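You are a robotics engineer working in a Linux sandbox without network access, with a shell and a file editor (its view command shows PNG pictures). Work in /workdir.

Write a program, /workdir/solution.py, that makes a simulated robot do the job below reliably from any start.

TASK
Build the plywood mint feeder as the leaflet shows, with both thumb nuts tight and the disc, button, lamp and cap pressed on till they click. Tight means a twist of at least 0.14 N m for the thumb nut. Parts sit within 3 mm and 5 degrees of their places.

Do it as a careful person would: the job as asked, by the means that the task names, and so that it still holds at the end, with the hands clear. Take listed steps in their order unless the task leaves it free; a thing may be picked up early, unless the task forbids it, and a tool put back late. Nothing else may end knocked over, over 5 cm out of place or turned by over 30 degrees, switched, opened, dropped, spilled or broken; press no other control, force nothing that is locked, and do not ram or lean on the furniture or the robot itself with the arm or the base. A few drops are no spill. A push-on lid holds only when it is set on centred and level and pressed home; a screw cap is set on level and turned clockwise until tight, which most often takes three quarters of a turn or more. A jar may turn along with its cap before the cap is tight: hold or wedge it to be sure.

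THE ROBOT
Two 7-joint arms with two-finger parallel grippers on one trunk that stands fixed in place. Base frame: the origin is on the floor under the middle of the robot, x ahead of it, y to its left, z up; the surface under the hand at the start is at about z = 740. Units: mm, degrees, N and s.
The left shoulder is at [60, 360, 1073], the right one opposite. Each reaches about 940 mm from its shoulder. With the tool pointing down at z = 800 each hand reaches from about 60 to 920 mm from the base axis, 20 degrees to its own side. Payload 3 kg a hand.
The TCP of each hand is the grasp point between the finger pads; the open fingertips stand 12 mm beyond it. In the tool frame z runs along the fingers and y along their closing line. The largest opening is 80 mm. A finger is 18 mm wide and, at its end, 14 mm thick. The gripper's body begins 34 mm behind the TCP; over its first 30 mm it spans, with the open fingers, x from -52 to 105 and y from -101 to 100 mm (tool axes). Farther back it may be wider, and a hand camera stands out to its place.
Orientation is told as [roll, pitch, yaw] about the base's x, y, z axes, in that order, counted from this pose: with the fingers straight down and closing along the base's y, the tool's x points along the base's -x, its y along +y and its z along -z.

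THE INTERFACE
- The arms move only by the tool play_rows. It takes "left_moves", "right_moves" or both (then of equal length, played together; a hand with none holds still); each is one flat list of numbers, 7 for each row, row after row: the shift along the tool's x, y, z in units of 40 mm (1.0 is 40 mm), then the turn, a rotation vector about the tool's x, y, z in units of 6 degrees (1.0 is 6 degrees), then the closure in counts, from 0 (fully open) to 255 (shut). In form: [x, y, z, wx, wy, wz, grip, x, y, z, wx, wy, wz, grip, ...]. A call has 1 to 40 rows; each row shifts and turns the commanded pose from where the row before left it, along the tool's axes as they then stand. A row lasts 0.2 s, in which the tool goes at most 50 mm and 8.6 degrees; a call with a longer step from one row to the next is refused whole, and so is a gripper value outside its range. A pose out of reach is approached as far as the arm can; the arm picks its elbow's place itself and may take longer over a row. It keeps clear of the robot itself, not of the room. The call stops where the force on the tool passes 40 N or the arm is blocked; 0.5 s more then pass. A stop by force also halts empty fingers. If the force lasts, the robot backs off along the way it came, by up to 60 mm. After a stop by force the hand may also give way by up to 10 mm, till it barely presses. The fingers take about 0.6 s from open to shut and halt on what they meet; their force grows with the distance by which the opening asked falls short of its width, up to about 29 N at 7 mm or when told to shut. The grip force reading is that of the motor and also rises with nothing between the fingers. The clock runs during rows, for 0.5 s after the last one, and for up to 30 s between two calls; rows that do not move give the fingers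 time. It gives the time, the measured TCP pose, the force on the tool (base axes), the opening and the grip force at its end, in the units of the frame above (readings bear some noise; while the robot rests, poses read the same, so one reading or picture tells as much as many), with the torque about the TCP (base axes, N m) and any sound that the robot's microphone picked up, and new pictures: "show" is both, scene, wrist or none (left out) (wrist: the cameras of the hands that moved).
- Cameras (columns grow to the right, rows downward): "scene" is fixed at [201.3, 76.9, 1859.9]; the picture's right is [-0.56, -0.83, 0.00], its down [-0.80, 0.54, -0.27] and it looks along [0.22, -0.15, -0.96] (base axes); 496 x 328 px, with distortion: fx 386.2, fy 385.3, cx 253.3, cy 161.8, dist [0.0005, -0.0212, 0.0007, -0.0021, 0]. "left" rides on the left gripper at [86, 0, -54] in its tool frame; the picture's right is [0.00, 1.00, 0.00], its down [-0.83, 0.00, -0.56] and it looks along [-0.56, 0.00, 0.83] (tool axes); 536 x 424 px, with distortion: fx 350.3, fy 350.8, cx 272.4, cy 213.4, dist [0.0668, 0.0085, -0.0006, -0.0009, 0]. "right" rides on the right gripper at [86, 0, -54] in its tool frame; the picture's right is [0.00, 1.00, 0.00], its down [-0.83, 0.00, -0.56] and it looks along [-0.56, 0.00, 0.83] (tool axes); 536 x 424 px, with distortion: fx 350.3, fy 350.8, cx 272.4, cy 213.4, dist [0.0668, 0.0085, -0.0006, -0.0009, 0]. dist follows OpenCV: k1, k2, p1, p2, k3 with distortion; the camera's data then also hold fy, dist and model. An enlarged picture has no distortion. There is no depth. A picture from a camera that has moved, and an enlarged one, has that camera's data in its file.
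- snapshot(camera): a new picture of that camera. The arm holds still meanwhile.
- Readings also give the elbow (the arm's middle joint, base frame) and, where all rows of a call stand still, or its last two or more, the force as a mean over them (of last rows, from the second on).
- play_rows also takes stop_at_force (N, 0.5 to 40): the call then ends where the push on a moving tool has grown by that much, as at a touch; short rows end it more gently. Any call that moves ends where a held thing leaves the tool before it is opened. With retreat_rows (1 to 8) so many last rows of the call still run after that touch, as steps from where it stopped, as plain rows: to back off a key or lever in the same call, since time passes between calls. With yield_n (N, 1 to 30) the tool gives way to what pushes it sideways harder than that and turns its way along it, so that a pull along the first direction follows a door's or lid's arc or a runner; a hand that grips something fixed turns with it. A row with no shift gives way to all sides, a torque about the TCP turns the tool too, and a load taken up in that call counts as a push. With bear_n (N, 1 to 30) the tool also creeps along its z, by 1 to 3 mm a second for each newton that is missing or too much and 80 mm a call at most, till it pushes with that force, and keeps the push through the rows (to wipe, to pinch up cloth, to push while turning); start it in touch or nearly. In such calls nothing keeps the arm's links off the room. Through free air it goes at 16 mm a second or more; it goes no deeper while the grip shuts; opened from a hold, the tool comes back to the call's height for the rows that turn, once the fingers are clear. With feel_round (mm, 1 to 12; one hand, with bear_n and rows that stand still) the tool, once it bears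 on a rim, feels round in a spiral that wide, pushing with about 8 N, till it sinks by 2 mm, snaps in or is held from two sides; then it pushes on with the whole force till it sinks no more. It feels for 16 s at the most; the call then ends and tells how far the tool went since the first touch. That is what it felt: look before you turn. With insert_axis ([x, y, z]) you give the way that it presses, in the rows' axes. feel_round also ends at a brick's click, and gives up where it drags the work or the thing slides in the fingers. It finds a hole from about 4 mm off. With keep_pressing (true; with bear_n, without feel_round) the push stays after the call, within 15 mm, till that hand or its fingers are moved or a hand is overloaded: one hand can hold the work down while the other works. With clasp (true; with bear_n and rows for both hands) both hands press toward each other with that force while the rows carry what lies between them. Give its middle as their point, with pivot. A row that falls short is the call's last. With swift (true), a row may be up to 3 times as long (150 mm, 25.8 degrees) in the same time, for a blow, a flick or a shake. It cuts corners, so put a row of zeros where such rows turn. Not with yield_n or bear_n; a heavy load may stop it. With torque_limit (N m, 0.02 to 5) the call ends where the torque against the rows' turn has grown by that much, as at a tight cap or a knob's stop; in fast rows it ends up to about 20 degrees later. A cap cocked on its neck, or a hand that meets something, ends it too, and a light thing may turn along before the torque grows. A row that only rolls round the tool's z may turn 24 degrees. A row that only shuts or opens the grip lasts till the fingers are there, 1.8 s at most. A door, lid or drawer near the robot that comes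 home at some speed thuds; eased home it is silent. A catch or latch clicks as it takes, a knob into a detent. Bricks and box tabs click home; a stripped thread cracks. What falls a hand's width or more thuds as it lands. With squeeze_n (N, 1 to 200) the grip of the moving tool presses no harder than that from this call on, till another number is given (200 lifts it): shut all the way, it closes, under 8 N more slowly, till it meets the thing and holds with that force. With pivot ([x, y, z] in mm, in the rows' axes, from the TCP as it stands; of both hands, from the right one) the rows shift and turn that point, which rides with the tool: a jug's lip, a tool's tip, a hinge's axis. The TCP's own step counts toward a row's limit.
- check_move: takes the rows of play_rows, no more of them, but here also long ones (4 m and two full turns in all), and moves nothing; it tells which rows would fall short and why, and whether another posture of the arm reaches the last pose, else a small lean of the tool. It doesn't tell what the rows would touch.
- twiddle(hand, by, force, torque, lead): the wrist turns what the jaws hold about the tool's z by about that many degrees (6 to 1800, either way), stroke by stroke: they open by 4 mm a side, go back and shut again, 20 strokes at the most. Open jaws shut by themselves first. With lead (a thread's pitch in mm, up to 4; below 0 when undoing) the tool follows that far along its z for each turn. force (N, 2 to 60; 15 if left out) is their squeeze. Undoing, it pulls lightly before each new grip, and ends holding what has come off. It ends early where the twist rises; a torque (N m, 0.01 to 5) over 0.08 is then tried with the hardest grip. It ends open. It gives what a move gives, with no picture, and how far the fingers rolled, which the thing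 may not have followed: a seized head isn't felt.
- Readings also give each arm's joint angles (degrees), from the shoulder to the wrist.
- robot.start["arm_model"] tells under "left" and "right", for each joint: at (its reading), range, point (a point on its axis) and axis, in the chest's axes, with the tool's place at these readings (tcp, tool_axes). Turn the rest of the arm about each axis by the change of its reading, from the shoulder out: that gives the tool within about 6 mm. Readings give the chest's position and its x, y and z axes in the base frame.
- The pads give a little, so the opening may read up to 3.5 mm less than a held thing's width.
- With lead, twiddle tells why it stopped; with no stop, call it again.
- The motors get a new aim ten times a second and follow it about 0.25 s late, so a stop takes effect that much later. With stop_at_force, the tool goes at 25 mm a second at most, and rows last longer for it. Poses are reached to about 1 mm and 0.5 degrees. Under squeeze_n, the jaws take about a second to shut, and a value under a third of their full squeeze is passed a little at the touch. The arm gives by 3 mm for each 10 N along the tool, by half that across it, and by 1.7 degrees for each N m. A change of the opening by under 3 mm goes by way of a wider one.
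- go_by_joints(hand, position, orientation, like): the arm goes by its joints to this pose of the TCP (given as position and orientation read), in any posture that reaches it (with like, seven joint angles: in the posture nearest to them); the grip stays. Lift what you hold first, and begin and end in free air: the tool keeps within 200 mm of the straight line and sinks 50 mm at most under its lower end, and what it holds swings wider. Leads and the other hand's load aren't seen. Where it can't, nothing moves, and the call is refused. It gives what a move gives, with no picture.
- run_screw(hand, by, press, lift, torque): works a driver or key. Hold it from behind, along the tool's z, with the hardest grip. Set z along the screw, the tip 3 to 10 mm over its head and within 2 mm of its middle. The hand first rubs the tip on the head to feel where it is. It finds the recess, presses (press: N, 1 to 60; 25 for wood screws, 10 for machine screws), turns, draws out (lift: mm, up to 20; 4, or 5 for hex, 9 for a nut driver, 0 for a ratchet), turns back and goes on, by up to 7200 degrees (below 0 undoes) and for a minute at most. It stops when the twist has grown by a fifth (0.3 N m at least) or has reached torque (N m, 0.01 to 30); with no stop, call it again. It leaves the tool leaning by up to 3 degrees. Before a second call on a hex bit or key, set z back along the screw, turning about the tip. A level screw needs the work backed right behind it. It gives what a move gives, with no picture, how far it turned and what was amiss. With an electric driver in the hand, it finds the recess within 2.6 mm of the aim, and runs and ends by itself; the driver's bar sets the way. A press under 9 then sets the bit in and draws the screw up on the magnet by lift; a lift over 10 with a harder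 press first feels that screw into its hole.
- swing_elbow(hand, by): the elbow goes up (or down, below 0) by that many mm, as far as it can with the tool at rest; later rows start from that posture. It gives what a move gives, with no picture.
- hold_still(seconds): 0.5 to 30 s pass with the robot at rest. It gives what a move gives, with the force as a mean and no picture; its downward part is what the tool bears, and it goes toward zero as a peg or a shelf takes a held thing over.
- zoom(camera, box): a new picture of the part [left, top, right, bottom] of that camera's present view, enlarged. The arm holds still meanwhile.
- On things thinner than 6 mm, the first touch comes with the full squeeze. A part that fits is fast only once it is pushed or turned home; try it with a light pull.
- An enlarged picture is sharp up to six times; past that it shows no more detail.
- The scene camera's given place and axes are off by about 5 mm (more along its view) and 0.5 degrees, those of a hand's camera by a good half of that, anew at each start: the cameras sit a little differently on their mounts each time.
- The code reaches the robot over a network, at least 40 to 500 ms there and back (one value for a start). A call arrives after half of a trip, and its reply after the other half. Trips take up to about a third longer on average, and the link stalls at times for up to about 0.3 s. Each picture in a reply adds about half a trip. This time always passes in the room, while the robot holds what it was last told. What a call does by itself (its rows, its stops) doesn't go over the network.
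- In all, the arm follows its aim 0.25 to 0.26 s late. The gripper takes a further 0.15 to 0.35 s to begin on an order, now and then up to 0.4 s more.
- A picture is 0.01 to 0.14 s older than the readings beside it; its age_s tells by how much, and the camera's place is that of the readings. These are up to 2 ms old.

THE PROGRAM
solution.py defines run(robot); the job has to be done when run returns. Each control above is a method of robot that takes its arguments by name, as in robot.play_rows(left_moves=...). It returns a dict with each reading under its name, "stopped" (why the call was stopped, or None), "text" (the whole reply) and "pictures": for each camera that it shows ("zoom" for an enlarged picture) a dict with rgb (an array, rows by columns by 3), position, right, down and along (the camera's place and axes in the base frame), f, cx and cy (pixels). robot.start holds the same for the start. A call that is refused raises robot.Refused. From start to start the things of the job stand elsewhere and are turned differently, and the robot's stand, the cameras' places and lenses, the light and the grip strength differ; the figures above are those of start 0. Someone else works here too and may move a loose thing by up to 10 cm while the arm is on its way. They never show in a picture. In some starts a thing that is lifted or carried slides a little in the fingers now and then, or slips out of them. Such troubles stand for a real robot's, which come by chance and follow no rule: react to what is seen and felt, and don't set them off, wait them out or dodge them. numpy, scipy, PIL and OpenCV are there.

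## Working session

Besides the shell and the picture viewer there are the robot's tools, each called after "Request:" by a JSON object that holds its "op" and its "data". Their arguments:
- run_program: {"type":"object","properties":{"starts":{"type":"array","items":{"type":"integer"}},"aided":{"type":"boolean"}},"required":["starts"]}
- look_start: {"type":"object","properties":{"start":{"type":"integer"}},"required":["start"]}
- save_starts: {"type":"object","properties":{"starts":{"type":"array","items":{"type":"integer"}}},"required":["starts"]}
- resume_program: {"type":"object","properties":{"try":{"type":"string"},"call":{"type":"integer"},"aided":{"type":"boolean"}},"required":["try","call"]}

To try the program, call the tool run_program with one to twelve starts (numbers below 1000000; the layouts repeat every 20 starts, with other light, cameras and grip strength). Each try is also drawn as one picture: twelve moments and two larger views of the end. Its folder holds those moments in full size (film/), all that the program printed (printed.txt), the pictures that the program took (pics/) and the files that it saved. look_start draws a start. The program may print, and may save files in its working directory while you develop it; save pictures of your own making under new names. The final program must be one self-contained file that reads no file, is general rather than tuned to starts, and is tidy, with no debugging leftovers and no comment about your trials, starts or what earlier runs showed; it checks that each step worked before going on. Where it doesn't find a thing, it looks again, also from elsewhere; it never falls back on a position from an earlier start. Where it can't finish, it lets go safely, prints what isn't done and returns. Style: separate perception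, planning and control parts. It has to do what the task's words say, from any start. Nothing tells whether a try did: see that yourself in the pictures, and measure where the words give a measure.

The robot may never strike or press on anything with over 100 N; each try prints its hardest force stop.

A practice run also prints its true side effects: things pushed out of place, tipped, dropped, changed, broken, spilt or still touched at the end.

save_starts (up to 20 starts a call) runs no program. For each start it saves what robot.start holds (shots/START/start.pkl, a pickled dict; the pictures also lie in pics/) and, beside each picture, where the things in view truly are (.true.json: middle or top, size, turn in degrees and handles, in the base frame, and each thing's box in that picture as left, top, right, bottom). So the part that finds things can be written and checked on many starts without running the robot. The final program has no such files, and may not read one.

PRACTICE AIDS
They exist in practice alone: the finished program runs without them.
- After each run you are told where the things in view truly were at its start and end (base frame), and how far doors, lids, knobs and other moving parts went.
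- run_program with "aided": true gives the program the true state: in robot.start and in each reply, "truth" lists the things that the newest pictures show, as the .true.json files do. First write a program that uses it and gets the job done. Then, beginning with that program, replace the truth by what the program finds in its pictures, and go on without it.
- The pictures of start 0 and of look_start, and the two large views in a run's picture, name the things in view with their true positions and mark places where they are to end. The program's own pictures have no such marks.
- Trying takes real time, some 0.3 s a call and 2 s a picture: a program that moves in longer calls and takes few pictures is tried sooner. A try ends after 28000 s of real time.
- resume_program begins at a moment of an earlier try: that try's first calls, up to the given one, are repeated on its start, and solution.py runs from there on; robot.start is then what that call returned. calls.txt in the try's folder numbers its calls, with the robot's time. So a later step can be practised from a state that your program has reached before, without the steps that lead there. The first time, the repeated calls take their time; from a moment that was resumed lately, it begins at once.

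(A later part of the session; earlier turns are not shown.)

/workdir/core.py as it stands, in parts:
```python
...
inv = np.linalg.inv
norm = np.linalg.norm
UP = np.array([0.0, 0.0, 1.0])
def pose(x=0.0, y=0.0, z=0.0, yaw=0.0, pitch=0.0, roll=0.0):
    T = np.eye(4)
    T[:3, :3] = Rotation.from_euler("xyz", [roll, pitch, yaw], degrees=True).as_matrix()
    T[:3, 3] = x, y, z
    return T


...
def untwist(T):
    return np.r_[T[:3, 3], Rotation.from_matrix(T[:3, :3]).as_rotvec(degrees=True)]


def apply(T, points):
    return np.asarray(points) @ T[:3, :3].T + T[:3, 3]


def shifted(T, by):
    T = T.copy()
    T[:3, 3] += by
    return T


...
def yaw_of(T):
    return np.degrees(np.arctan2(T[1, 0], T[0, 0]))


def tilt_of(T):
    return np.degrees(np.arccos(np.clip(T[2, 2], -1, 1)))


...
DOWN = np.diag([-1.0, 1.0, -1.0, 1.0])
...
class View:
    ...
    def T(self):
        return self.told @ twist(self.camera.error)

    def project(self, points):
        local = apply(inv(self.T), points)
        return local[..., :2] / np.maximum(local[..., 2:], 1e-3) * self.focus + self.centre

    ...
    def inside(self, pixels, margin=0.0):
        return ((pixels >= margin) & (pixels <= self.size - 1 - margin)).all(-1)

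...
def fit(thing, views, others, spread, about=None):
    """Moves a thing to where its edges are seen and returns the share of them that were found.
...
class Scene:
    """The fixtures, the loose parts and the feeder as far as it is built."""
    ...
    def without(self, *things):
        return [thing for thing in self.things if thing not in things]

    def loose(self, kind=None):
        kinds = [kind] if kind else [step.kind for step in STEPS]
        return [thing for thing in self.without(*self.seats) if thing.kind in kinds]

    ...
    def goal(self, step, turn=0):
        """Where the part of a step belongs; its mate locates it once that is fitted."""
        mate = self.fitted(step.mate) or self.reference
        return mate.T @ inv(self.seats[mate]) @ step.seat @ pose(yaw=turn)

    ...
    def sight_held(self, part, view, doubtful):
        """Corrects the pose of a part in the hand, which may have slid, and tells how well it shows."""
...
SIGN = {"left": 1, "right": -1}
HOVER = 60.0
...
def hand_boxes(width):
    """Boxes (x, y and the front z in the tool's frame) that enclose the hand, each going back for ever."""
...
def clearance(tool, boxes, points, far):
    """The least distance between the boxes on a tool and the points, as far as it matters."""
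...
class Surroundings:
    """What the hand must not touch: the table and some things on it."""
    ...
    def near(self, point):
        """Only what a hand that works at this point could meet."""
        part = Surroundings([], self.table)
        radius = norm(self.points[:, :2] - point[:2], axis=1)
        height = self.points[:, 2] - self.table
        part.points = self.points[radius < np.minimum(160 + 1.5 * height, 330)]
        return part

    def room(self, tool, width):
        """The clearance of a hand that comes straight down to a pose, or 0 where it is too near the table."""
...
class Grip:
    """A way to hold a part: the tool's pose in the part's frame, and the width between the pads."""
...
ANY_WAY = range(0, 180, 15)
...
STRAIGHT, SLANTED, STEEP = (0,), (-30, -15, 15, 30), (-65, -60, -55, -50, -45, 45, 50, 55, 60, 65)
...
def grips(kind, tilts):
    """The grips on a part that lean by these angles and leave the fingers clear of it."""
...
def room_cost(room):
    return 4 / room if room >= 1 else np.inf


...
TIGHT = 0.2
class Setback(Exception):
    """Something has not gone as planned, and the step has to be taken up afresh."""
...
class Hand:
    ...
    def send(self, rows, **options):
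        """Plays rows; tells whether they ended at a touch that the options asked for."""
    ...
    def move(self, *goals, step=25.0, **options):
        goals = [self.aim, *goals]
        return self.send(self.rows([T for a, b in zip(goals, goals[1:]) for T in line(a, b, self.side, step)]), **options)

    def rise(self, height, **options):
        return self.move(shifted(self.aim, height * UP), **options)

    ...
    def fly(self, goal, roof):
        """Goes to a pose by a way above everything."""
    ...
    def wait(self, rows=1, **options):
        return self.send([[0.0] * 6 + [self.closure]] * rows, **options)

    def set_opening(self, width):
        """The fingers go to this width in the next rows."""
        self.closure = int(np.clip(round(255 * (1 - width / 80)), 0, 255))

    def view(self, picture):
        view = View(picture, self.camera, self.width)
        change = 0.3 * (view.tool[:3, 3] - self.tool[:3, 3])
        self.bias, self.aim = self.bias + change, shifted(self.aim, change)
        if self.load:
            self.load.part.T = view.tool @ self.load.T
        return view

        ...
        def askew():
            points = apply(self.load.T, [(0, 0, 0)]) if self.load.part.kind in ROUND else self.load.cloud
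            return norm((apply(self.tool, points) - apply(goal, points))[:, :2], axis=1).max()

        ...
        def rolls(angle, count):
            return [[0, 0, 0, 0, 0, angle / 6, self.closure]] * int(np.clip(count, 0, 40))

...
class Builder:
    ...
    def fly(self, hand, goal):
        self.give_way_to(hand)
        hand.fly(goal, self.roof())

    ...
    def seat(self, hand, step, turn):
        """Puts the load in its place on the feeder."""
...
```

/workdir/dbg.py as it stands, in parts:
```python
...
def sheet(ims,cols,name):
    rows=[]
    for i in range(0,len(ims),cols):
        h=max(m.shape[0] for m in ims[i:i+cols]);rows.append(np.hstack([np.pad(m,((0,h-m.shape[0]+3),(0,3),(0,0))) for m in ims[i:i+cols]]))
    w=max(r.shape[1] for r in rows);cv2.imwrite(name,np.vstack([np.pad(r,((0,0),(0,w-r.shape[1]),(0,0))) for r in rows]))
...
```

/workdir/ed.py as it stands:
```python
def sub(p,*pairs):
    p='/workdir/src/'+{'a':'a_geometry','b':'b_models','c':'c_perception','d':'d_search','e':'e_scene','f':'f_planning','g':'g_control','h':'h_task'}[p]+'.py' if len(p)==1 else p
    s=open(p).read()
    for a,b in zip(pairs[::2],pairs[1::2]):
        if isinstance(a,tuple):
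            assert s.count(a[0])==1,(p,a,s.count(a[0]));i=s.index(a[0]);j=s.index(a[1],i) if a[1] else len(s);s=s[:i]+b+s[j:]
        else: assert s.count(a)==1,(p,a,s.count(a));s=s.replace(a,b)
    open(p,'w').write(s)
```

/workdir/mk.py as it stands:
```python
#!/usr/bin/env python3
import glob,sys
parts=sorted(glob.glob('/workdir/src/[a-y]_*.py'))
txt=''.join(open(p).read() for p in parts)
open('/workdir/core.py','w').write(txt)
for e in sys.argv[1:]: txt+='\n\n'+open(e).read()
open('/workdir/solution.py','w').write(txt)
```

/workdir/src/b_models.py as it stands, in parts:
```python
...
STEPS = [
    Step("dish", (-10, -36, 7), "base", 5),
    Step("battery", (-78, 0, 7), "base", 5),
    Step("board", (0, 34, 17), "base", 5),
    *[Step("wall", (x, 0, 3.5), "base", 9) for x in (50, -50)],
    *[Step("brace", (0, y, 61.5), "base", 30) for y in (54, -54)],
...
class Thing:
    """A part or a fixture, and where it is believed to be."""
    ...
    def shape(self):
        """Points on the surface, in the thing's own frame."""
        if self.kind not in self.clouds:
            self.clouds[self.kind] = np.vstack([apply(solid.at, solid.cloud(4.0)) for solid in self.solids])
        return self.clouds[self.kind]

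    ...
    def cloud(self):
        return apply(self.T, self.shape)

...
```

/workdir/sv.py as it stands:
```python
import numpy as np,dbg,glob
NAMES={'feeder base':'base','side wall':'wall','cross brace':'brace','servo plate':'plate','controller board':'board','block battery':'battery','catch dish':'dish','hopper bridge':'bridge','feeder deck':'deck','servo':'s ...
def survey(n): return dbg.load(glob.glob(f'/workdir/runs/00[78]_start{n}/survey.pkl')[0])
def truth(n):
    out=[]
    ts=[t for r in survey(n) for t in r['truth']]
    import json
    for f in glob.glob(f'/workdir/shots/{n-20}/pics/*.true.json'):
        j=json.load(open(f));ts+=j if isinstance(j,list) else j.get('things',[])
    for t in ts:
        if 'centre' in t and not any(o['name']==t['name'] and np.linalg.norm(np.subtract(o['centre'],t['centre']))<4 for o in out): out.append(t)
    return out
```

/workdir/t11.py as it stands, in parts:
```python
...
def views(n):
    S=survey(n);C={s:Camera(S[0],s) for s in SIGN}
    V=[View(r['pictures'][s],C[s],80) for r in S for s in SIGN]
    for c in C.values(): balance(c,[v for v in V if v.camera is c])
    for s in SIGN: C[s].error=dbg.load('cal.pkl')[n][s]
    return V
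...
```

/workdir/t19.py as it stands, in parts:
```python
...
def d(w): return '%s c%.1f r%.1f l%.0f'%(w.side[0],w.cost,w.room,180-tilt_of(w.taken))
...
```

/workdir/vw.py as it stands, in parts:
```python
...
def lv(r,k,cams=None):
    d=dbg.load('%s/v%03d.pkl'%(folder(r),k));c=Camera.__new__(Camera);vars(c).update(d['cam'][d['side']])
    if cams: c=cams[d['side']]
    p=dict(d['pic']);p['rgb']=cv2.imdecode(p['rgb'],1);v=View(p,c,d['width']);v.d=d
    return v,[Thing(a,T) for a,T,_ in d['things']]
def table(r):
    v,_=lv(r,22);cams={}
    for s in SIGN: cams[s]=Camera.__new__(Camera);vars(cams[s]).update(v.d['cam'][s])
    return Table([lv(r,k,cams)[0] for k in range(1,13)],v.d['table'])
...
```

```bash
cd /workdir && grep -nE "^ *(>|!|<|=) *(make_way|relocations|blockers|carry_out|withdraw)" runs/020_start43/log.txt | tail -8 | cut -c1-200; cat t19.py; cat > t27.py <<'E'
from vw import *
import time
def scene_of(r,k):
    v,W=lv(r,k);sc=Scene(table(r));sc.things=W;todo=list(STEPS);base=[t for t in W if t.kind=='base'][0]
    for t,(_,_,f) in zip(W,v.d['things']):
        if f and t is base: sc.seats[t]=np.eye(4)
        elif f:
            S=inv(base.T)@t.T;st=min([s for s in STEPS if s.kind==t.kind],key=lambda s:norm(s.seat[:3,3]-S[:3,3]));sc.seats[t]=st.seat@pose(yaw=yaw_of(S))
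    return sc
if __name__=='__main__':
    sc=scene_of('20_43',94);p=sc.loose('spacer')[0];print(p.T);step=STEPS[14]
    around=Surroundings(sc.without(p),sc.table.height)
    G=grips('spacer',STEEP);print(len(G),[(round(180-tilt_of(g.T)),g.depth) for g in G])
    for g in G[:20]:
        tool=p.T@g.T;print(np.round(tool[2,:3],2),around.near(p.middle).room(tool,18))
E
python3 t27.py
```

```text
544:  > make_way([1], step:spacer)
545:    = relocations(Scene, spacer(689.4 -306.6 746.2 y-171.8 t90.0), step:spacer, [29]) -> []  cpu0.2
546:      = relocations(Scene, spacer(689.4 -306.6 746.2 y-171.8 t90.0), step:spacer, [27]) -> []  cpu0.2
547:    = blockers(Scene, spacer(689.4 -306.6 746.2 y-171.8 t90.0), step:spacer) -> []  cpu0.2
548:    = relocations(Scene, spacer(689.4 -306.6 746.2 y-171.8 t90.0), step:spacer, [29]) -> []  cpu0.2
549:  ! make_way Failure no grip brings the spacer to its place
550:! carry_out Failure no grip brings the spacer to its place
551:> withdraw()
# offline planning on saved worlds
from t11 import *
def world(n):
    V=views(n);S=Scene(Table(V,740.));S.things=[Thing(k,T) for k,T in dbg.load(f'v/w{n}.pkl')];S.seats[S.of('base')[0]]=np.eye(4);return S
def d(w): return '%s c%.1f r%.1f l%.0f'%(w.side[0],w.cost,w.room,180-tilt_of(w.taken))
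def reloc(S,w,out): out.append('RELOC %s %s->%s'%(w.part.kind,d(w),w.goal[:2,3].round()));w.part.T=pose(*w.goal[:2,3],740,yaw_of(w.goal))
if __name__=='__main__':
  for n in map(int,sys.argv[1:]):
    S=world(n);t0=time.time();out=[];ok=set()
    for step in STEPS:
      for tries in range(5):
        for later in {l.kind:l for l in STEPS[STEPS.index(step)+1:]}.values():
            for part in set(S.loose(later.kind))-ok:
                room=room_later(S,part,later);ways=relocations(S,part,later,S.things) if room<AMPLE else []
                ways=[w for w in ways if w.room>room+.5]
                if ways: out.append('[%s] ahead %.1f'%(step.kind,room));reloc(S,ways[0],out)
                if room>=AMPLE: ok.add(part)
        parts=S.loose(step.kind)
        if not parts: out.append('NO '+step.kind);break
        ways=sorted([w for p in parts for w in seatings(S,p,step,S.things)],key=lambda w:w.cost)
        if ways:
            w=ways[0];turn=yaw_of(inv(S.goal(step))@w.goal);w.part.T=w.goal;S.seats[w.part]=step.seat@pose(yaw=turn)
            if w.cost>4.5 or n<0: out.append('%s %s'%(step.kind,d(w)))
            break
        done=False
        for part in parts:
            others=[] if not part.upright and relocations(S,part,step,S.things) else blockers(S,part,step)
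            for moved in (*others,part):
                due=step if moved is part else next(l for l in STEPS if l.kind==moved.kind)
                ways=relocations(S,moved,due,S.things)
                if ways: out.append('[%s]'%step.kind);reloc(S,ways[0],out);done=True;break
            if done: break
        if not done:
            out.append('FAIL '+step.kind);p=parts[0];p.T=S.goal(step);S.seats[p]=step.seat;break
    print(n,'%.0fs'%(time.time()-t0),'; '.join(out),flush=True)
[[  -0.99   -0.     -0.14  689.38]
 [  -0.14    0.      0.99 -306.63]
 [   0.      1.     -0.    746.24]
 [   0.      0.      0.      1.  ]]
60 [(65, 3), (60, 3), (55, 3), (50, 3), (45, 3), (45, 3), (50, 3), (55, 3), (60, 3), (65, 3), (65, 3), (60, 3), (55, 3), (50, 3), (45, 3), (45, 3), (50, 3), (55, 3), (60, 3), (65, 3), (65, 6), (60, 6), (55, 6), (50, 6), (45, 6), (45, 6), (50, 6), (55, 6), (60, 6), (65, 6), (65, 6), (60, 6), (55, 6), (50, 6), (45, 6), (45, 6), (50, 6), (55, 6), (60, 6), (65, 6), (65, 8.5), (60, 8.5), (55, 8.5), (50, 8.5), (45, 8.5), (45, 8.5), (50, 8.5), (55, 8.5), (60, 8.5), (65, 8.5), (65, 8.5), (60, 8.5), (55, 8.5), (50, 8.5), (45, 8.5), (45, 8.5), (50, 8.5), (55, 8.5), (60, 8.5), (65, 8.5)]
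[-0.42 -0.    0.91] 0.0
[-0.5  -0.    0.87] 0.0
[-0.57 -0.    0.82] 0.0
[-0.64 -0.    0.77] 0.0
[-0.71 -0.    0.71] 0.0
[-0.71 -0.   -0.71] 0.0
[-0.64 -0.   -0.77] 0.0
[-0.57 -0.   -0.82] 0.0
[-0.5  -0.   -0.87] 0.0
[-0.42 -0.   -0.91] 0.0
[ 0.42  0.   -0.91] 0.0
[ 0.5   0.   -0.87] 0.0
[ 0.57  0.   -0.82] 0.0
[ 0.64  0.   -0.77] 0.0
[ 0.71  0.   -0.71] 0.0
[0.71 0.   0.71] 0.0
[0.64 0.   0.77] 0.0
[0.57 0.   0.82] 0.0
[0.5  0.   0.87] 0.0
[0.42 0.   0.91] 0.0
```

```bash
cd /workdir && for r in runs/020_start40 runs/020_start47; do grep -B5 -A9 "! .*has left the" $r/log.txt | grep -v "^ *!" | head -14 | cut -c1-330; echo; done; grep -l "leaves\|left the\|slipped" runs/0*/printed.txt | head -20; cat runs/020_start40/printed.txt runs/020_start43/printed.txt runs/020_start50/printed.txt | cut -c1-150
```

```text
        #33 145s   L5 [638.9 -91.7 752.6] F[-0.4  0.6 -0.2] M[ 0.   -0.04 -0.04] w45.8 j7 32 {'stop_at_force': 6}   
        #34 146s   L1 [639.  -91.5 752.6] F[ 0.   0.2 -0.5] M[ 0.   -0.02  0.01] w32.7 j7 32    
        #35 148s   L3 [639.8 -91.5 783.8] F[-0.1 -0.1  0.8] M[0.   0.   0.01] w32.7 j7 32 {'stop_at_force': 12}   
    > set_down(left, (660.0 320.0 740.3 y0.0 t0.0))
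      #36 154s   L27 [659.2 322.6 859. ] F[ 0.5  1.  -1.7] M[-0.12  0.05  0.  ] w0.0 j7 -123  STOP stopped in row 27 (left hand): the held thing left the tool; the commanded pose is now the measured one thud heard: thud
  > let_go(left)
    > survey(cap)
      > find_feeder()
        > closer([480.26 -38.77 751.27], 330, None)
          #37 157s   L13 [492.6 -27.6 992.9] F[ 0.3 -0.1  0.2] M[0.02 0.02 0.  ] w80.1 j7 -68    
        < closer [view24]
          = sight_feeder(view24, 0.70) -> True base(480.3 -38.5 740.6 y-93.7 t0.0) belief-truth [0.3  0.5  0.56] yaw 0.3 cpu0.3
        = seek_feeder([view24]) -> True base(480.3 -38.5 740.6 y-93.7 t0.0) belief-truth [0.3  0.5  0.56] yaw 0.3 cpu0.3
      #39 163s   L24 [ 339.8  639.4 1050.5] F[-0.1  0.3  0.4] M[0.01 0.02 0.03] w80.1 j7 -49    

      #49 170s   R5 [589.2 -11.2 762.1] F[-0.1 -0.1 -0.4] M[ 0.02  0.   -0.03] w64.0 j7 -7 {'stop_at_force': 6}   
      #50 171s   R1 [589.2 -11.1 762.2] F[ 0.7  0.1 -0.3] M[0.   0.01 0.02] w51.0 j7 -7    
      #51 173s   R3 [589.  -11.2 792.2] F[ 0.4  0.1 -0.8] M[ 0.   -0.02  0.05] w51.0 j7 -7 {'stop_at_force': 12}   
  > seat(right, step:dish, -150.00)
    #52 176s   R13 [428.2  -0.7 872.9] F[-0.9  0.1  1.1] M[-0.03 -0.1  -0.02] w0.1 j7 -1  STOP stopped in row 10 (right hand): the held thing left the tool; the commanded pose is now the measured one thud heard: thud
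  > let_go(right)
    > survey(dish)
      > find_feeder()
        > closer([431.22 -12.19 751.58], 330, None)
          #53 179s   R7 [416.1 -25.8 990.2] F[ 0.2 -0.1  0.6] M[0.   0.01 0.  ] w79.9 j7 2    
        < closer [view25]
          = sight_feeder(view25, 0.70) -> True base(431.6 -12.0 740.7 y-88.2 t0.0) belief-truth [0.6  0.06 0.68] yaw -0.2 cpu0.3
        = seek_feeder([view25]) -> True base(431.6 -12.0 740.7 y-88.2 t0.0) belief-truth [0.6  0.06 0.68] yaw -0.2 cpu0.3
      #55 184s   R21 [ 341.2 -639.7 1051.9] F[0.9 0.1 0.2] M[-0.01  0.01 -0.01] w79.9 j7 -26    

runs/020_start40/printed.txt
runs/020_start47/printed.txt
Taking up the dish again: the cap has left the left hand.
Taking up the battery again: the fingers touch something on their way to the battery.
Taking up the nut again: the fingers touch something on their way to the nut.
The feeder is built.
calls 410 clock 1026 real 1583 cpu 189
Taking up the board again: the fingers touch something on their way to the board.
Taking up the board again: the fingers touch something on their way to the board.
Taking up the lamp again: the fingers touch something on their way to the lamp.
Taking up the lamp again: the lamp does not go home.
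Taking up the spacer again: the spacer does not lie as it was first seen.
Stopped: no grip brings the spacer to its place.  Not done: spacer, bridge, nut, nut, tube, cap.
calls 335 clock 760 real 1039 cpu 159
Taking up the dish again: the fingers touch something on their way to the dish.
Taking up the lamp again: the fingers touch something on their way to the lamp.
Taking up the bridge again: the fingers touch something on their way to the bridge.
Taking up the bridge again: the fingers touch something on their way to the bridge.
Taking up the bridge again: the bridge does not lie as it was first seen.
Taking up the nut again: the fingers touch something on their way to the nut.
The feeder is built.
calls 450 clock 1107 real 1668 cpu 181
```

```bash
cd /workdir && grep -nE "take\(way\[(board|bridge)|sight\((board|bridge)|TOUCH.*|! take" runs/020_start43/log.txt | grep -A3 "board" | cut -c1-190 | head -14; grep -nE "take\(way\[(bridge)|sight\((bridge)|TOUCH.*|! take" runs/020_start50/log.txt | grep -A2 "bridge" | cut -c1-190 | head -14;
```

```text
139:  > take(way[board left w70 gap80 room8.0 c4.8 lean0 (544.3 -73.7 756.7 y-91.8 t0.0)])
141:    = sight(board(556.3 120.0 749.8 y88.5 t0.0), view30, 110) -> True (555.8 120.1 749.8 y88.8 t0.0) belief-truth [-0.22  0.3  -0.18] yaw -0.2 cpu0.6
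143:      #66 200s   L5 [554.1 117.9 761.8] F[ 0.6 -0.9  0. ] M[-0.01  0.04  0.  ] w79.9 j7 -131 {'stop_at_force': 6} TOUCH  
145:  ! take Setback the fingers touch something on their way to the board
148:  > take(way[board right w70 gap80 room8.0 c5.0 lean0 (544.3 -73.7 756.7 y-91.8 t0.0)])
150:    = sight(board(555.8 120.1 749.8 y88.8 t0.0), view31, 110) -> True (555.7 120.1 749.8 y88.8 t0.0) belief-truth [-0.27  0.31 -0.18] yaw -0.2 cpu0.7
152:      #72 220s   R5 [556.1 119.1 762.3] F[ 0.3 -0.7  0.4] M[ 0.04  0.03 -0.03] w79.9 j7 -119 {'stop_at_force': 6} TOUCH  
154:  ! take Setback the fingers touch something on their way to the board
156:  > take(way[board left w16 gap28 room6.0 c5.0 lean0 (544.3 -73.7 756.7 y-91.8 t0.0)])
158:    = sight(board(555.7 120.1 749.8 y88.8 t0.0), view32, 110) -> True (556.1 120.0 749.8 y88.5 t0.0) belief-truth [ 0.09  0.3  -0.18] yaw -0.5 cpu0.5
170:      #84 254s   L8 [543.6 -47.4 782.1] F[-0.6  0.3 -0.1] M[ 0.   -0.02 -0.03] w14.8 j7 44 {'stop_at_force': 4} TOUCH  
172:      #86 257s   L9 [545.2 -46.8 782.2] F[-0.2  0.6 -0.2] M[-0.01  0.01 -0.01] w14.8 j7 44 {'stop_at_force': 4} TOUCH  
174:      #88 260s   L8 [544.  -46.9 782.1] F[-0.4  0.6  0.8] M[-0.02 -0.03 -0.01] w14.8 j7 44 {'stop_at_force': 4} TOUCH  
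490:  > take(way[bridge right w58 gap70 room6.3 c3.5 lean0 (625.2 -53.5 862.5 y-95.3 t0.0)])
493:    = sight(bridge(482.7 -39.9 755.8 y179.9 t0.0), view89, 110) -> True (483.2 -39.8 755.8 y-180.0 t0.0) belief-truth [ 1.19  0.2  -0.24] yaw 0.0 cpu0.5
495:      #292 710s   R5 [483.   -2.8 774. ] F[ 0.4 -0.5  0.9] M[-0.06 -0.02 -0.01] w70.0 j7 40 {'stop_at_force': 6} TOUCH  
497:  ! take Setback the fingers touch something on their way to the bridge
503:  > take(way[bridge left w58 gap70 room6.3 c3.5 lean0 (625.2 -53.5 862.5 y84.7 t0.0)])
505:    = sight(bridge(483.2 -39.8 755.8 y-180.0 t0.0), view90, 110) -> True (482.4 -40.9 755.8 y179.8 t0.0) belief-truth [ 0.41  0.14 -0.24] yaw -0.2 cpu0.7
507:      #300 732s   L5 [484.1 -80.  773.7] F[-0.2 -0.7  0.1] M[-0.01  0.04 -0.03] w70.2 j7 66 {'stop_at_force': 6} TOUCH  
509:  ! take Setback the fingers touch something on their way to the bridge
513:  > take(way[bridge left w58 gap70 room6.3 c3.6 lean0 (625.2 -53.5 862.5 y84.7 t0.0)])
515:    = sight(bridge(482.4 -40.9 755.8 y179.8 t0.0), view91, 110) -> True (483.9 -35.4 755.8 y-179.2 t0.0) belief-truth [-0.13  0.58 -0.24] yaw -0.2 cpu0.7
516:  ! take Setback the bridge does not lie as it was first seen
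517:  > take(way[bridge left w58 gap70 room6.3 c3.6 lean0 (625.2 -53.5 862.5 y84.7 t0.0)])
519:    = sight(bridge(483.9 -35.4 755.8 y-179.2 t0.0), view92, 110) -> True (483.7 -35.2 755.8 y-179.2 t0.0) belief-truth [-0.36  0.8  -0.24] yaw -0.2 cpu0.7
531:      #316 760s   L13 [665.1 -56.7 874. ] F[-0.2  0.4  0.6] M[0.02 0.06 0.03] w56.6 j7 -43 {'stop_at_force': 4} TOUCH  
```

```bash
cd /workdir && python3 vw.py "20_43:30:board,board riser" "20_43:20,35:board riser" "20_50:89:bridge,plate riser" "20_50:91,92:bridge,plate riser"; grep -E "way\[board" runs/020_start4[07]/log.txt runs/020_start50/log.txt | cut -c1-150
```

```text
runs/020_start40/log.txt:  > take(way[board left w70 gap80 room2.9 c5.7 lean0 (513.4 -39.4 757.1 y-94.9 t0.0)])
runs/020_start47/log.txt:  > take(way[board left w45 gap57 room8.0 c2.5 lean0 (465.3 -11.6 757.4 y-88.2 t0.0)])
runs/020_start50/log.txt:  > take(way[board left w70 gap80 room7.8 c4.8 lean0 (659.9 -30.6 757.0 y-95.2 t0.0)])
```

View /workdir/v/a.png

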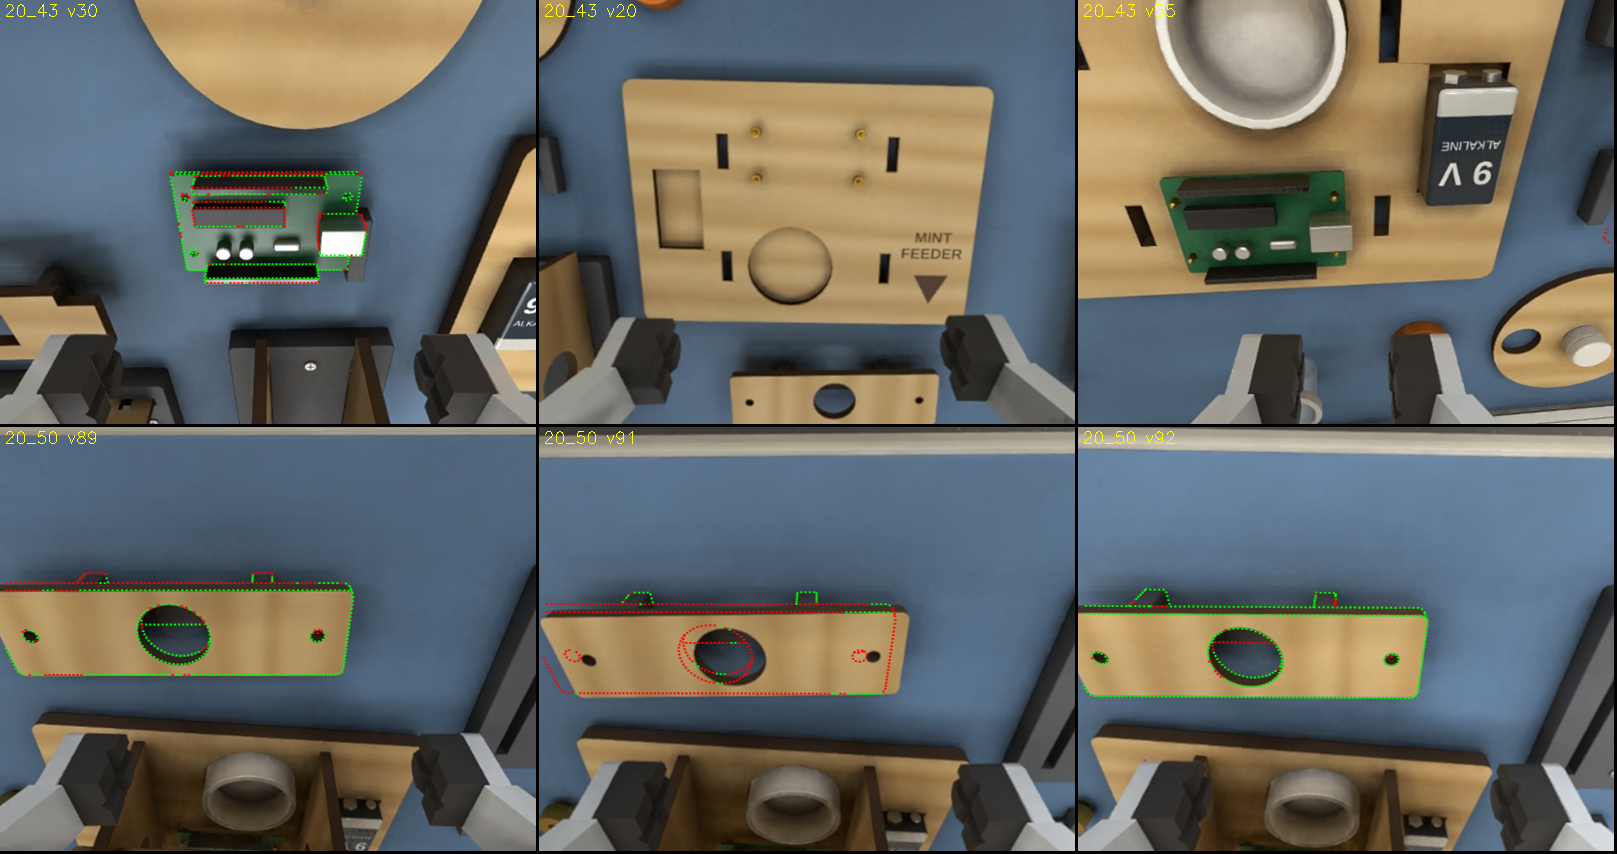

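```bash
cd /workdir && python3 - <<'E'
from ed import sub
sub('e', ('    def sight_held(self','    def sight_fitted'), '''    def sight_held(self, part, view, doubtful):
        """Corrects the pose of a part in the hand, which may have slid, and tells how well it shows."""
        best, expected = 0.0, part.T
        for spread in (1.2, 0.4, 0.15, 0.5, 0.6, 1), (1.2, 0.4, 4, 0.5, 3, 1), (4, 0.5, 5, 1.5, 8, 3):
            if best < (0.9 if doubtful else 0.78):
                seen = Thing(part.kind, expected)
                quality = fit(seen, [view], self.without(part), spread, view.tool)
                if quality > best + 0.1:
                    best, part.T = quality, seen.T
        return best

''')
sub('f', ('class Grip:','ANY_WAY ='), '''class Grip:
    """A way to hold a part: the tool's pose in the part's frame, and the width between the pads.

    For some openings of the fingers, gaps tells how much room they have beside the part.
    """

    def __init__(self, T, width, depth, gaps, cost):
        self.T, self.width, self.depth, self.gaps, self.cost = T, width, depth, gaps, cost


''',
'''    "battery": [((0, 1.5, 11.5), [0], 26, 0)],''','''    "battery": [((0, 1.5, 11.5), [0], 26, 0), ((0, 0, 9), [90], 48, 3)],''',
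'''    "servo": [((0, 0, 34.5), [90], 19.6, 0), ((0, 0, 28), [0], 54, 3)],''','''    "servo": [((0, 0, 34.5), [90], 19.6, 0), ((0, 0, 28), [0], 53, 3)],''',
'''    "button": [((0, 0, 28), ANY_WAY, 16.2, 0), ((0, 0, 20), [0], 19.1, 3)],
    "lamp": [((0, 0, 26), ANY_WAY, 16.2, 0), ((0, 0, 20), [0], 19.1, 3)],''',
'''    "button": [((0, 0, 28), ANY_WAY, 15.8, 0), ((0, 0, 19.5), [0], 19.6, 3)],
    "lamp": [((0, 0, 26), ANY_WAY, 15.8, 0), ((0, 0, 19.5), [0], 19.6, 3)],''',
('        for turn, tilt, depth in itertools.product(turns, tilts','    return sorted(found, key=lambda grip'),
'''        for turn, tilt, depth, aside in itertools.product(turns, tilts, (3, 6, 8.5), (0, -4, 4) if tilts == STEEP else (0,)):
            T = pose(*middle, turn, tilt) @ DOWN @ pose(aside, 0, -depth)
            if clearance(T, hand_boxes(width + 1), shape, 1.0) > 0.2:
                beside = shape[apply(inv(T), shape)[:, 2] < 12]
                gaps = {gap: clearance(T, hand_boxes(gap)[[0, 3]], beside, 8.0)
                        for gap in np.minimum(width + np.array([5, 8, 12]), 80)}
                found.append(Grip(T, width, depth, gaps, price + min(abs(tilt), 30) / 8 + (depth - 3 + abs(aside)) / 10))
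''',
('        rooms = {gap: near.room(tool, gap)','        for side in SIGN:\n            if cost + reach'),
'''        rooms = {gap: near.room(tool, gap) for gap in grip.gaps}
        cost, gap = min((room_cost(room) + room_cost(grip.gaps[gap]) / 2, gap) for gap, room in rooms.items())
''')
sub('g', ('    def arrived(self, goal):','    def fly(self'), '''    def settle(self, goal, within):
        """Goes to a pose by touch, then takes out what the motors have left of the way; tells whether it touched."""
        touched = self.move(goal, stop_at_force=4)
        for _ in range(2):
            if not touched and norm((goal - self.tool)[:2, 3]) > within:
                touched = self.move(self.aim @ inv(self.tool) @ goal, stop_at_force=4)
        return touched

    def arrived(self, goal):
        off = untwist(inv(goal) @ self.tool)
        return norm(off[:3]) < 4 and norm(off[3:]) < 2

''', ('        goal = part.T @ grip.T\n        self.set_opening(gap)','        self.closure = 255\n        self.wait()'),
'''        goal = part.T @ grip.T
        height = np.clip(part.cloud[:, 2].max() + 17 - goal[2, 3], 0, HOVER - 20)
        self.set_opening(gap)
        self.move(shifted(goal, (HOVER - 10) * UP), stop_at_force=4)
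        touched = self.settle(shifted(goal, height * UP), 1.0) or self.rise(goal[2, 3] - self.tool[2, 3], stop_at_force=5)
        if not touched and abs(goal[2, 3] - self.tool[2, 3]) > 1:
            touched = self.rise(goal[2, 3] - self.tool[2, 3], stop_at_force=5)
        off = apply(inv(goal), self.tool[:3, 3]) * [1, 0, 1]
        if norm(off) > max(2.0 if touched else 3.0, 10 - grip.depth):
            raise Setback(f"the fingers do not get down to the {part.kind}")
''', ('        mouth = shifted(goal, (entry + 3) * UP)','        for force in pushes:'), '''        mouth = shifted(goal, (entry + 2.5) * UP)
        for _ in range(3):
            if not self.settle(mouth, 0.5):
                self.rise(-gap() - 3, step=2, stop_at_force=4)
            if not (entry - 1.2 < gap() < entry + 3 and askew() > 0.5):
                break
''', '''            if self.send(rolls(1.5, 40), torque_limit=TIGHT):
                return "crack" not in self.sounds
''', '''            if self.send(rolls(1.5, 40), torque_limit=TIGHT) and self.send(rolls(1, 15), torque_limit=0.8 * TIGHT):
                return "crack" not in self.sounds
''', 'TIGHT = 0.2\n', 'TIGHT = 0.22\n')
E
python3 mk.py dev.py; python3 t27.py | head -5 | cut -c1-100; cat t11.py; ls v/w*.pkl | wc -l
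```

```text
[[  -0.99   -0.     -0.14  689.38]
 [  -0.14    0.      0.99 -306.63]
 [   0.      1.     -0.    746.24]
 [   0.      0.      0.      1.  ]]
180 [(65, 3), (60, 3), (55, 3), (50, 3), (45, 3), (45, 3), (50, 3), (55, 3), (60, 3), (65, 3), (65, 
import os;os.environ['OMP_NUM_THREADS']=os.environ['OPENBLAS_NUM_THREADS']='1'
from core import *
from sv import *
import sys,time,pickle,core
cv2.setNumThreads(1)
def views(n):
    S=survey(n);C={s:Camera(S[0],s) for s in SIGN}
    V=[View(r['pictures'][s],C[s],80) for r in S for s in SIGN]
    for c in C.values(): balance(c,[v for v in V if v.camera is c])
    for s in SIGN: C[s].error=dbg.load('cal.pkl')[n][s]
    return V
def short(t): return '%d/%d'%(tilt_of(t.T),t.T[2,3]-740+.5)
if __name__=='__main__':
  for n in map(int,sys.argv[1:]):
    V=views(n);t0=time.time();S=Scene(Table(V,740.));T=truth(n);out=[];M={};f0=core.find
    def spy(*a,**k): r=f0(*a,**k);M[r.thing]=r.match;return r
    core.find=spy;cl=[]
    S.take_stock(V,lambda p:cl.append(p) or []);core.find=f0
    for t in S.things:
        k=t.kind;s=M.get(t,1)
        tt=[(norm(np.array(o['centre'])-t.middle),o) for o in T if NAMES.get(o['name'])==k];d,o=min(tt,key=lambda a:a[0]) if tt else (-1,None)
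        dy=0 if o is None or k in ROUND or tilt_of(t.T)>5 else wrap(yaw_of(t.T)-o['yaw'],180 if k in TWO_FOLD else 360)
        if len(sys.argv)==2: print('%-10s'%k,t.T[:3,3].round(0),short(t),'err %.0f %.0f'%(d,dy),'%.2f'%s)
        elif (d>4 and k!='nut') or abs(dy)>8 or s<.5 or tilt_of(t.T)>5 or (k in ROUND and t.T[2,3]>741): out.append('%s %s e%.0f y%.0f q%.2f'%(k,short(t),d,dy,s))
    print(n,'%.0fs'%(time.time()-t0),'closer',len(cl),'missing',S.missing(),'; '.join(out),flush=True);pickle.dump([(t.kind,t.T) for t in S.things],open(f'v/w{n}.pkl','wb'))
    if len(sys.argv)==2: dbg.sheet([dbg.overlay(core,v,S.things) for v in V],4,'v/a.png')
20
```

```bash
cd /workdir && (timeout 570 python3 t19.py 21 22 23 24 25 26 27 28 29 20 > o1.txt 2>&1 &) ; timeout 570 python3 t19.py 30 31 32 33 34 35 36 37 38 39 > o2.txt 2>&1; sleep 5; cat o1.txt o2.txt | cut -c1-600
```

```text
21 14s board l c7.4 r3.8 l15; [servo]; RELOC servo r c9.0 r8.0 l30->[ 480. -520.]; NO button
22 8s board l c6.7 r8.0 l0; FAIL spacer
23 7s board l c4.8 r8.0 l0
24 16s board l c5.2 r4.4 l0; [servo]; RELOC servo r c3.0 r8.0 l0->[ 360. -550.]; servo r c5.8 r8.0 l15; [spacer]; RELOC spacer l c10.3 r5.3 l45->[510. 320.]; [nut]; RELOC nut r c3.8 r8.0 l15->[ 600. -280.]
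25 71s board l c4.9 r6.3 l0; brace l c6.4 r7.3 l15; [lamp]; RELOC lamp r c10.3 r5.0 l30->[ 480. -430.]; FAIL spacer
26 49s [dish] ahead 0.0; RELOC nut r c1.8 r6.0 l0->[ 690. -430.]; [battery]; RELOC battery l c1.3 r8.0 l0->[660. 380.]; [battery]; RELOC battery l c1.3 r8.0 l0->[660. 380.]; [battery]; RELOC battery l c1.3 r8.0 l0->[660. 380.]; [battery]; RELOC battery l c1.3 r8.0 l0->[660. 380.]; [battery]; RELOC battery l c1.3 r8.0 l0->[660. 380.]; board l c4.8 r7.1 l0; servo r c5.0 r8.0 l15; [lamp]; RELOC lamp r c10.0 r8.0 l30->[ 600. -520.]; FAIL spacer; NO cap
27 15s [dish] ahead 0.0; RELOC nut r c2.8 r4.4 l0->[ 420. -460.]; brace r c4.7 r7.0 l0; brace r c4.8 r7.0 l0
28 14s FAIL board; FAIL spacer; NO nut; NO cap
30 13s [dish] ahead 0.0; RELOC spacer r c1.5 r5.9 l0->[ 570. -490.]; board l c4.8 r7.5 l0; NO button; NO spacer; [nut]; RELOC nut r c3.8 r8.0 l15->[ 540. -430.]
31 14s board l c4.8 r7.4 l0; [spacer]; RELOC spacer l c10.0 r5.6 l45->[510. 260.]
32 14s board l c5.0 r6.1 l0; NO servo; FAIL spacer
33 10s board l c7.3 r3.8 l15; lamp r c5.2 r6.9 l15; [nut]; RELOC nut r c3.8 r8.0 l15->[ 450. -490.]
34 11s board l c5.1 r4.9 l0; [nut]; RELOC nut r c9.6 r8.0 l30->[ 570. -370.]; NO cap
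35 21s [dish] ahead 0.0; RELOC nut r c1.9 r8.0 l0->[ 660. -190.]; board l c4.8 r7.6 l0; brace l c6.4 r7.3 l15; [servo]; RELOC servo r c4.3 r8.0 l0->[ 690. -370.]; servo r c6.5 r8.0 l15
36 50s servo r c5.0 r1.4 l0; FAIL nut
37 30s [battery]; RELOC battery l c1.3 r8.0 l0->[660. 590.]; [battery]; RELOC battery l c1.3 r8.0 l0->[660. 590.]; [battery]; RELOC battery l c1.3 r8.0 l0->[660. 590.]; [battery]; RELOC battery l c1.3 r8.0 l0->[660. 590.]; [battery]; RELOC battery l c1.3 r8.0 l0->[660. 590.]; board l c4.9 r8.0 l0; NO servo
38 49s [battery]; RELOC tube l c1.3 r8.0 l0->[690. 290.]; [battery]; RELOC disc l c1.6 r8.0 l0->[660. 440.]; [battery]; RELOC board l c1.9 r8.0 l0->[510. 470.]; [battery]; RELOC battery l c6.8 r7.5 l15->[390. 470.]; [battery]; RELOC battery l c2.5 r8.0 l0->[390. 470.]; NO lamp; FAIL spacer
39 13s board l c4.9 r6.1 l0
```

```bash
cd /workdir && (timeout 900 python3 t11.py 21 22 23 24 25 26 27 28 29 20 > o1.txt 2>&1 &) ; timeout 900 python3 t11.py 30 31 32 33 34 35 36 37 38 39 > o2.txt 2>&1; sleep 15; cat o1.txt o2.txt | cut -c1-400
```

```text
21 77s closer 5 missing ['button'] cap 0/0 e-1 y0 q0.45; servo 89/10 e3 y0 q0.81; nut 0/0 e-1 y0 q0.46; nut 0/0 e-1 y0 q0.47; lamp 0/0 e-1 y0 q0.40
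22 63s closer 7 missing ['battery'] leaflet 0/0 e-1 y0 q0.49; brace 0/3 e1 y-0 q0.37; servo 0/0 e1 y1 q0.49; button 0/0 e0 y0 q0.41; lamp 0/0 e0 y0 q0.47; spacer 0/0 e1 y0 q0.44; spacer 0/0 e1 y0 q0.46
23 48s closer 2 missing [] nut 0/0 e176 y0 q0.45; lamp 0/0 e-1 y0 q0.48
24 42s closer 4 missing [] nut 0/0 e-1 y0 q0.46; nut 0/0 e-1 y0 q0.28; spacer 0/0 e1 y0 q0.48; spacer 0/5 e1 y0 q0.49
25 51s closer 0 missing [] lamp 85/8 e-1 y0 q0.54
26 55s closer 3 missing ['cap'] nut 0/4 e-1 y0 q0.63; button 0/0 e1 y0 q0.43; lamp 84/8 e-1 y0 q0.69; spacer 0/0 e1 y0 q0.47
27 65s closer 3 missing [] brace 0/3 e0 y0 q0.47; lamp 0/0 e-1 y0 q0.49; spacer 0/0 e1 y0 q0.48
28 61s closer 5 missing ['cap'] nut 89/10 e-1 y0 q0.36; button 0/0 e1 y0 q0.46; lamp 0/0 e0 y0 q0.38; spacer 0/0 e1 y0 q0.40
29 57s closer 1 missing [] servo 89/10 e1 y0 q0.68; lamp 0/0 e0 y0 q0.46
29 147s [dish] ahead 2.5; RELOC spacer r c1.8 r8.0 l0->[ 420. -430.]; [dish] ahead 0.0; RELOC spacer r c2.2 r3.0 l0->[ 690. -430.]; NO dish; FAIL battery; board l c7.3 r3.8 l15; [servo]; RELOC servo r c9.0 r8.0 l30->[ 540. -490.]; NO lamp
20 27s [dish] ahead 0.0; RELOC cap l c1.9 r8.0 l0->[660. 320.]; board l c5.6 r3.1 l0
30 68s closer 6 missing ['battery', 'button'] brace 0/3 e0 y0 q0.50; brace 0/3 e0 y0 q0.29; lamp 0/0 e-1 y0 q0.44; spacer 0/0 e1 y0 q0.43
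31 62s closer 1 missing ['spacer'] 
32 48s closer 5 missing ['servo', 'spacer'] battery 89/13 e7 y0 q0.29; nut 0/0 e-1 y0 q0.44; spacer 0/0 e1 y0 q0.49
33 38s closer 2 missing [] disc 0/0 e2 y12 q0.77; nut 0/0 e1 y0 q0.47; button 0/0 e0 y0 q0.48
34 52s closer 4 missing ['cap', 'battery'] brace 0/3 e1 y0 q0.36; nut 90/10 e-1 y0 q0.54; button 0/0 e0 y0 q0.46; lamp 0/0 e0 y0 q0.45
35 52s closer 0 missing [] button 0/7 e2 y0 q0.57
36 59s closer 2 missing [] button 0/0 e1 y0 q0.32; lamp 0/0 e1 y0 q0.47
37 57s closer 2 missing ['servo'] button 0/0 e0 y0 q0.29
38 60s closer 2 missing ['lamp', 'spacer'] button 0/0 e1 y0 q0.37
39 54s closer 2 missing [] nut 0/5 e-1 y0 q0.77; button 0/0 e1 y0 q0.48; lamp 0/0 e-1 y0 q0.43
```

```bash
cd /workdir && cat t18.py; python3 t18.py 22 battery 2>&1 | tail -12 | cut -c1-200; python3 t18.py 30 battery 2>&1 | tail -12 | cut -c1-200
```

```text
from t11 import *
n=int(sys.argv[1]);V=views(n);tb=Table(V,740.);W0=[Thing(k,T) for k,T in dbg.load(f'v/w{n}.pkl')];T=truth(n);order=list(KIT)
for kind in sys.argv[2:]:
    W=[t for t in W0 if t.kind not in order or order.index(t.kind)<order.index(kind)] if kind!='leaflet' else []
    E=[Evidence(v,W,tb) for v in V]
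    print(kind,[(np.round(o['centre']),o.get('yaw')) for o in T if NAMES.get(o['name'])==kind])
    for f in search(kind,E,W,tb,np.zeros(2),np.inf,None)[:8]:
        a='%s %s y%.0f s%.1f'%(f.thing.middle.round(),short(f.thing),yaw_of(f.thing.T),f.merit);f.refine(E,W,tb);g,c=sum(e.gain(f.thing) for e in E)
        print('  ',a,'->',f.thing.middle.round(),'y%.0f merit %.1f match %.2f gain %.0f/%.0f'%(yaw_of(f.thing.T),f.merit,f.match,g,c))
battery [(array([685., 246., 749.]), -64.0)]
   [ 605. -313.  749.] 0/0 y180 s5.5 -> [ 597. -313.  749.] y-178 merit -0.8 match -0.31 gain -27/70
   [ 601. -250.  749.] 0/0 y-179 s4.3 -> [ 596. -250.  749.] y-176 merit -1.8 match -0.35 gain -29/62
   [ 614. -277.  749.] 0/0 y1 s3.8 -> [ 612. -277.  749.] y-0 merit -0.0 match -0.07 gain -20/431
   [ 601. -281.  749.] 0/0 y-137 s3.4 -> [ 601. -281.  749.] y-139 merit 0.0 match 0.02 gain 2/214
   [ 597. -311.  749.] 0/0 y-89 s2.6 -> [ 600. -312.  749.] y-89 merit 0.0 match 0.04 gain 7/236
   [ 617. -272.  753.] 89/13 y0 s2.1 -> [ 617. -270.  753.] y1 merit 0.8 match 0.20 gain 54/433
   [ 613. -264.  753.] 89/13 y179 s2.0 -> [ 616. -263.  753.] y149 merit 0.2 match 0.11 gain 29/458
   [ 613. -299.  753.] 89/13 y-180 s1.7 -> [ 615. -300.  753.] y171 merit 0.0 match 0.04 gain 10/431
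battery [(array([763., 316., 749.]), -120.0)]
   [764. 314. 749.] 0/0 y-121 s6.9 -> [763. 315. 749.] y-120 merit 3.6 match 0.55 gain 175/538
   [ 610. -306.  749.] 0/0 y179 s5.1 -> [ 611. -306.  749.] y-179 merit -0.0 match -0.04 gain -11/431
   [ 605. -256.  749.] 0/0 y-137 s3.9 -> [ 603. -257.  749.] y-138 merit 0.1 match 0.08 gain 15/264
   [ 605. -295.  749.] 0/0 y-137 s3.4 -> [ 602. -294.  749.] y-140 merit 0.0 match 0.03 gain 5/236
   [ 607. -239.  749.] 0/0 y-180 s2.9 -> [ 611. -239.  749.] y-178 merit -0.0 match -0.01 gain -2/409
   [764. 310. 753.] 89/13 y59 s2.6 -> [763. 311. 753.] y72 merit 0.4 match 0.19 gain 53/449
   [ 614. -280.  753.] 89/13 y180 s2.4 -> [ 615. -281.  753.] y-176 merit 0.2 match 0.18 gain 50/466
   [ 618. -255.  753.] 89/13 y-1 s2.1 -> [ 616. -256.  753.] y-1 merit 0.4 match 0.18 gain 52/470
```

```bash
cd /workdir && cat > t28.py <<'E'
from t11 import *
ims=[]
for n in map(int,sys.argv[2:]):
    V=views(n);T=truth(n);o=[o for o in T if NAMES.get(o['name'])==sys.argv[1]][0];c=np.array(o['centre'],float);k=0
    for v in V:
        p=v.project(c)
        if v.inside(p,20) and k<4:
            k+=1;s=4;M=np.array([[s,0,90-s*p[0]*1.],[0,s,90-s*p[1]]]);s=3;M=np.array([[s,0,90-s*p[0]],[0,s,90-s*p[1]]])
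            ims.append(cv2.warpAffine(np.clip(v.raw*v.camera.gain*1.6,0,255).astype(np.uint8)[:,:,::-1],M,(180,180)));cv2.putText(ims[-1],str(n),(4,14),0,.45,(0,255,255),1)
dbg.sheet(ims,8,'v/a.png')
E
python3 t28.py battery 22 30 32 34 21 26 37
```

```text
(no output)
```

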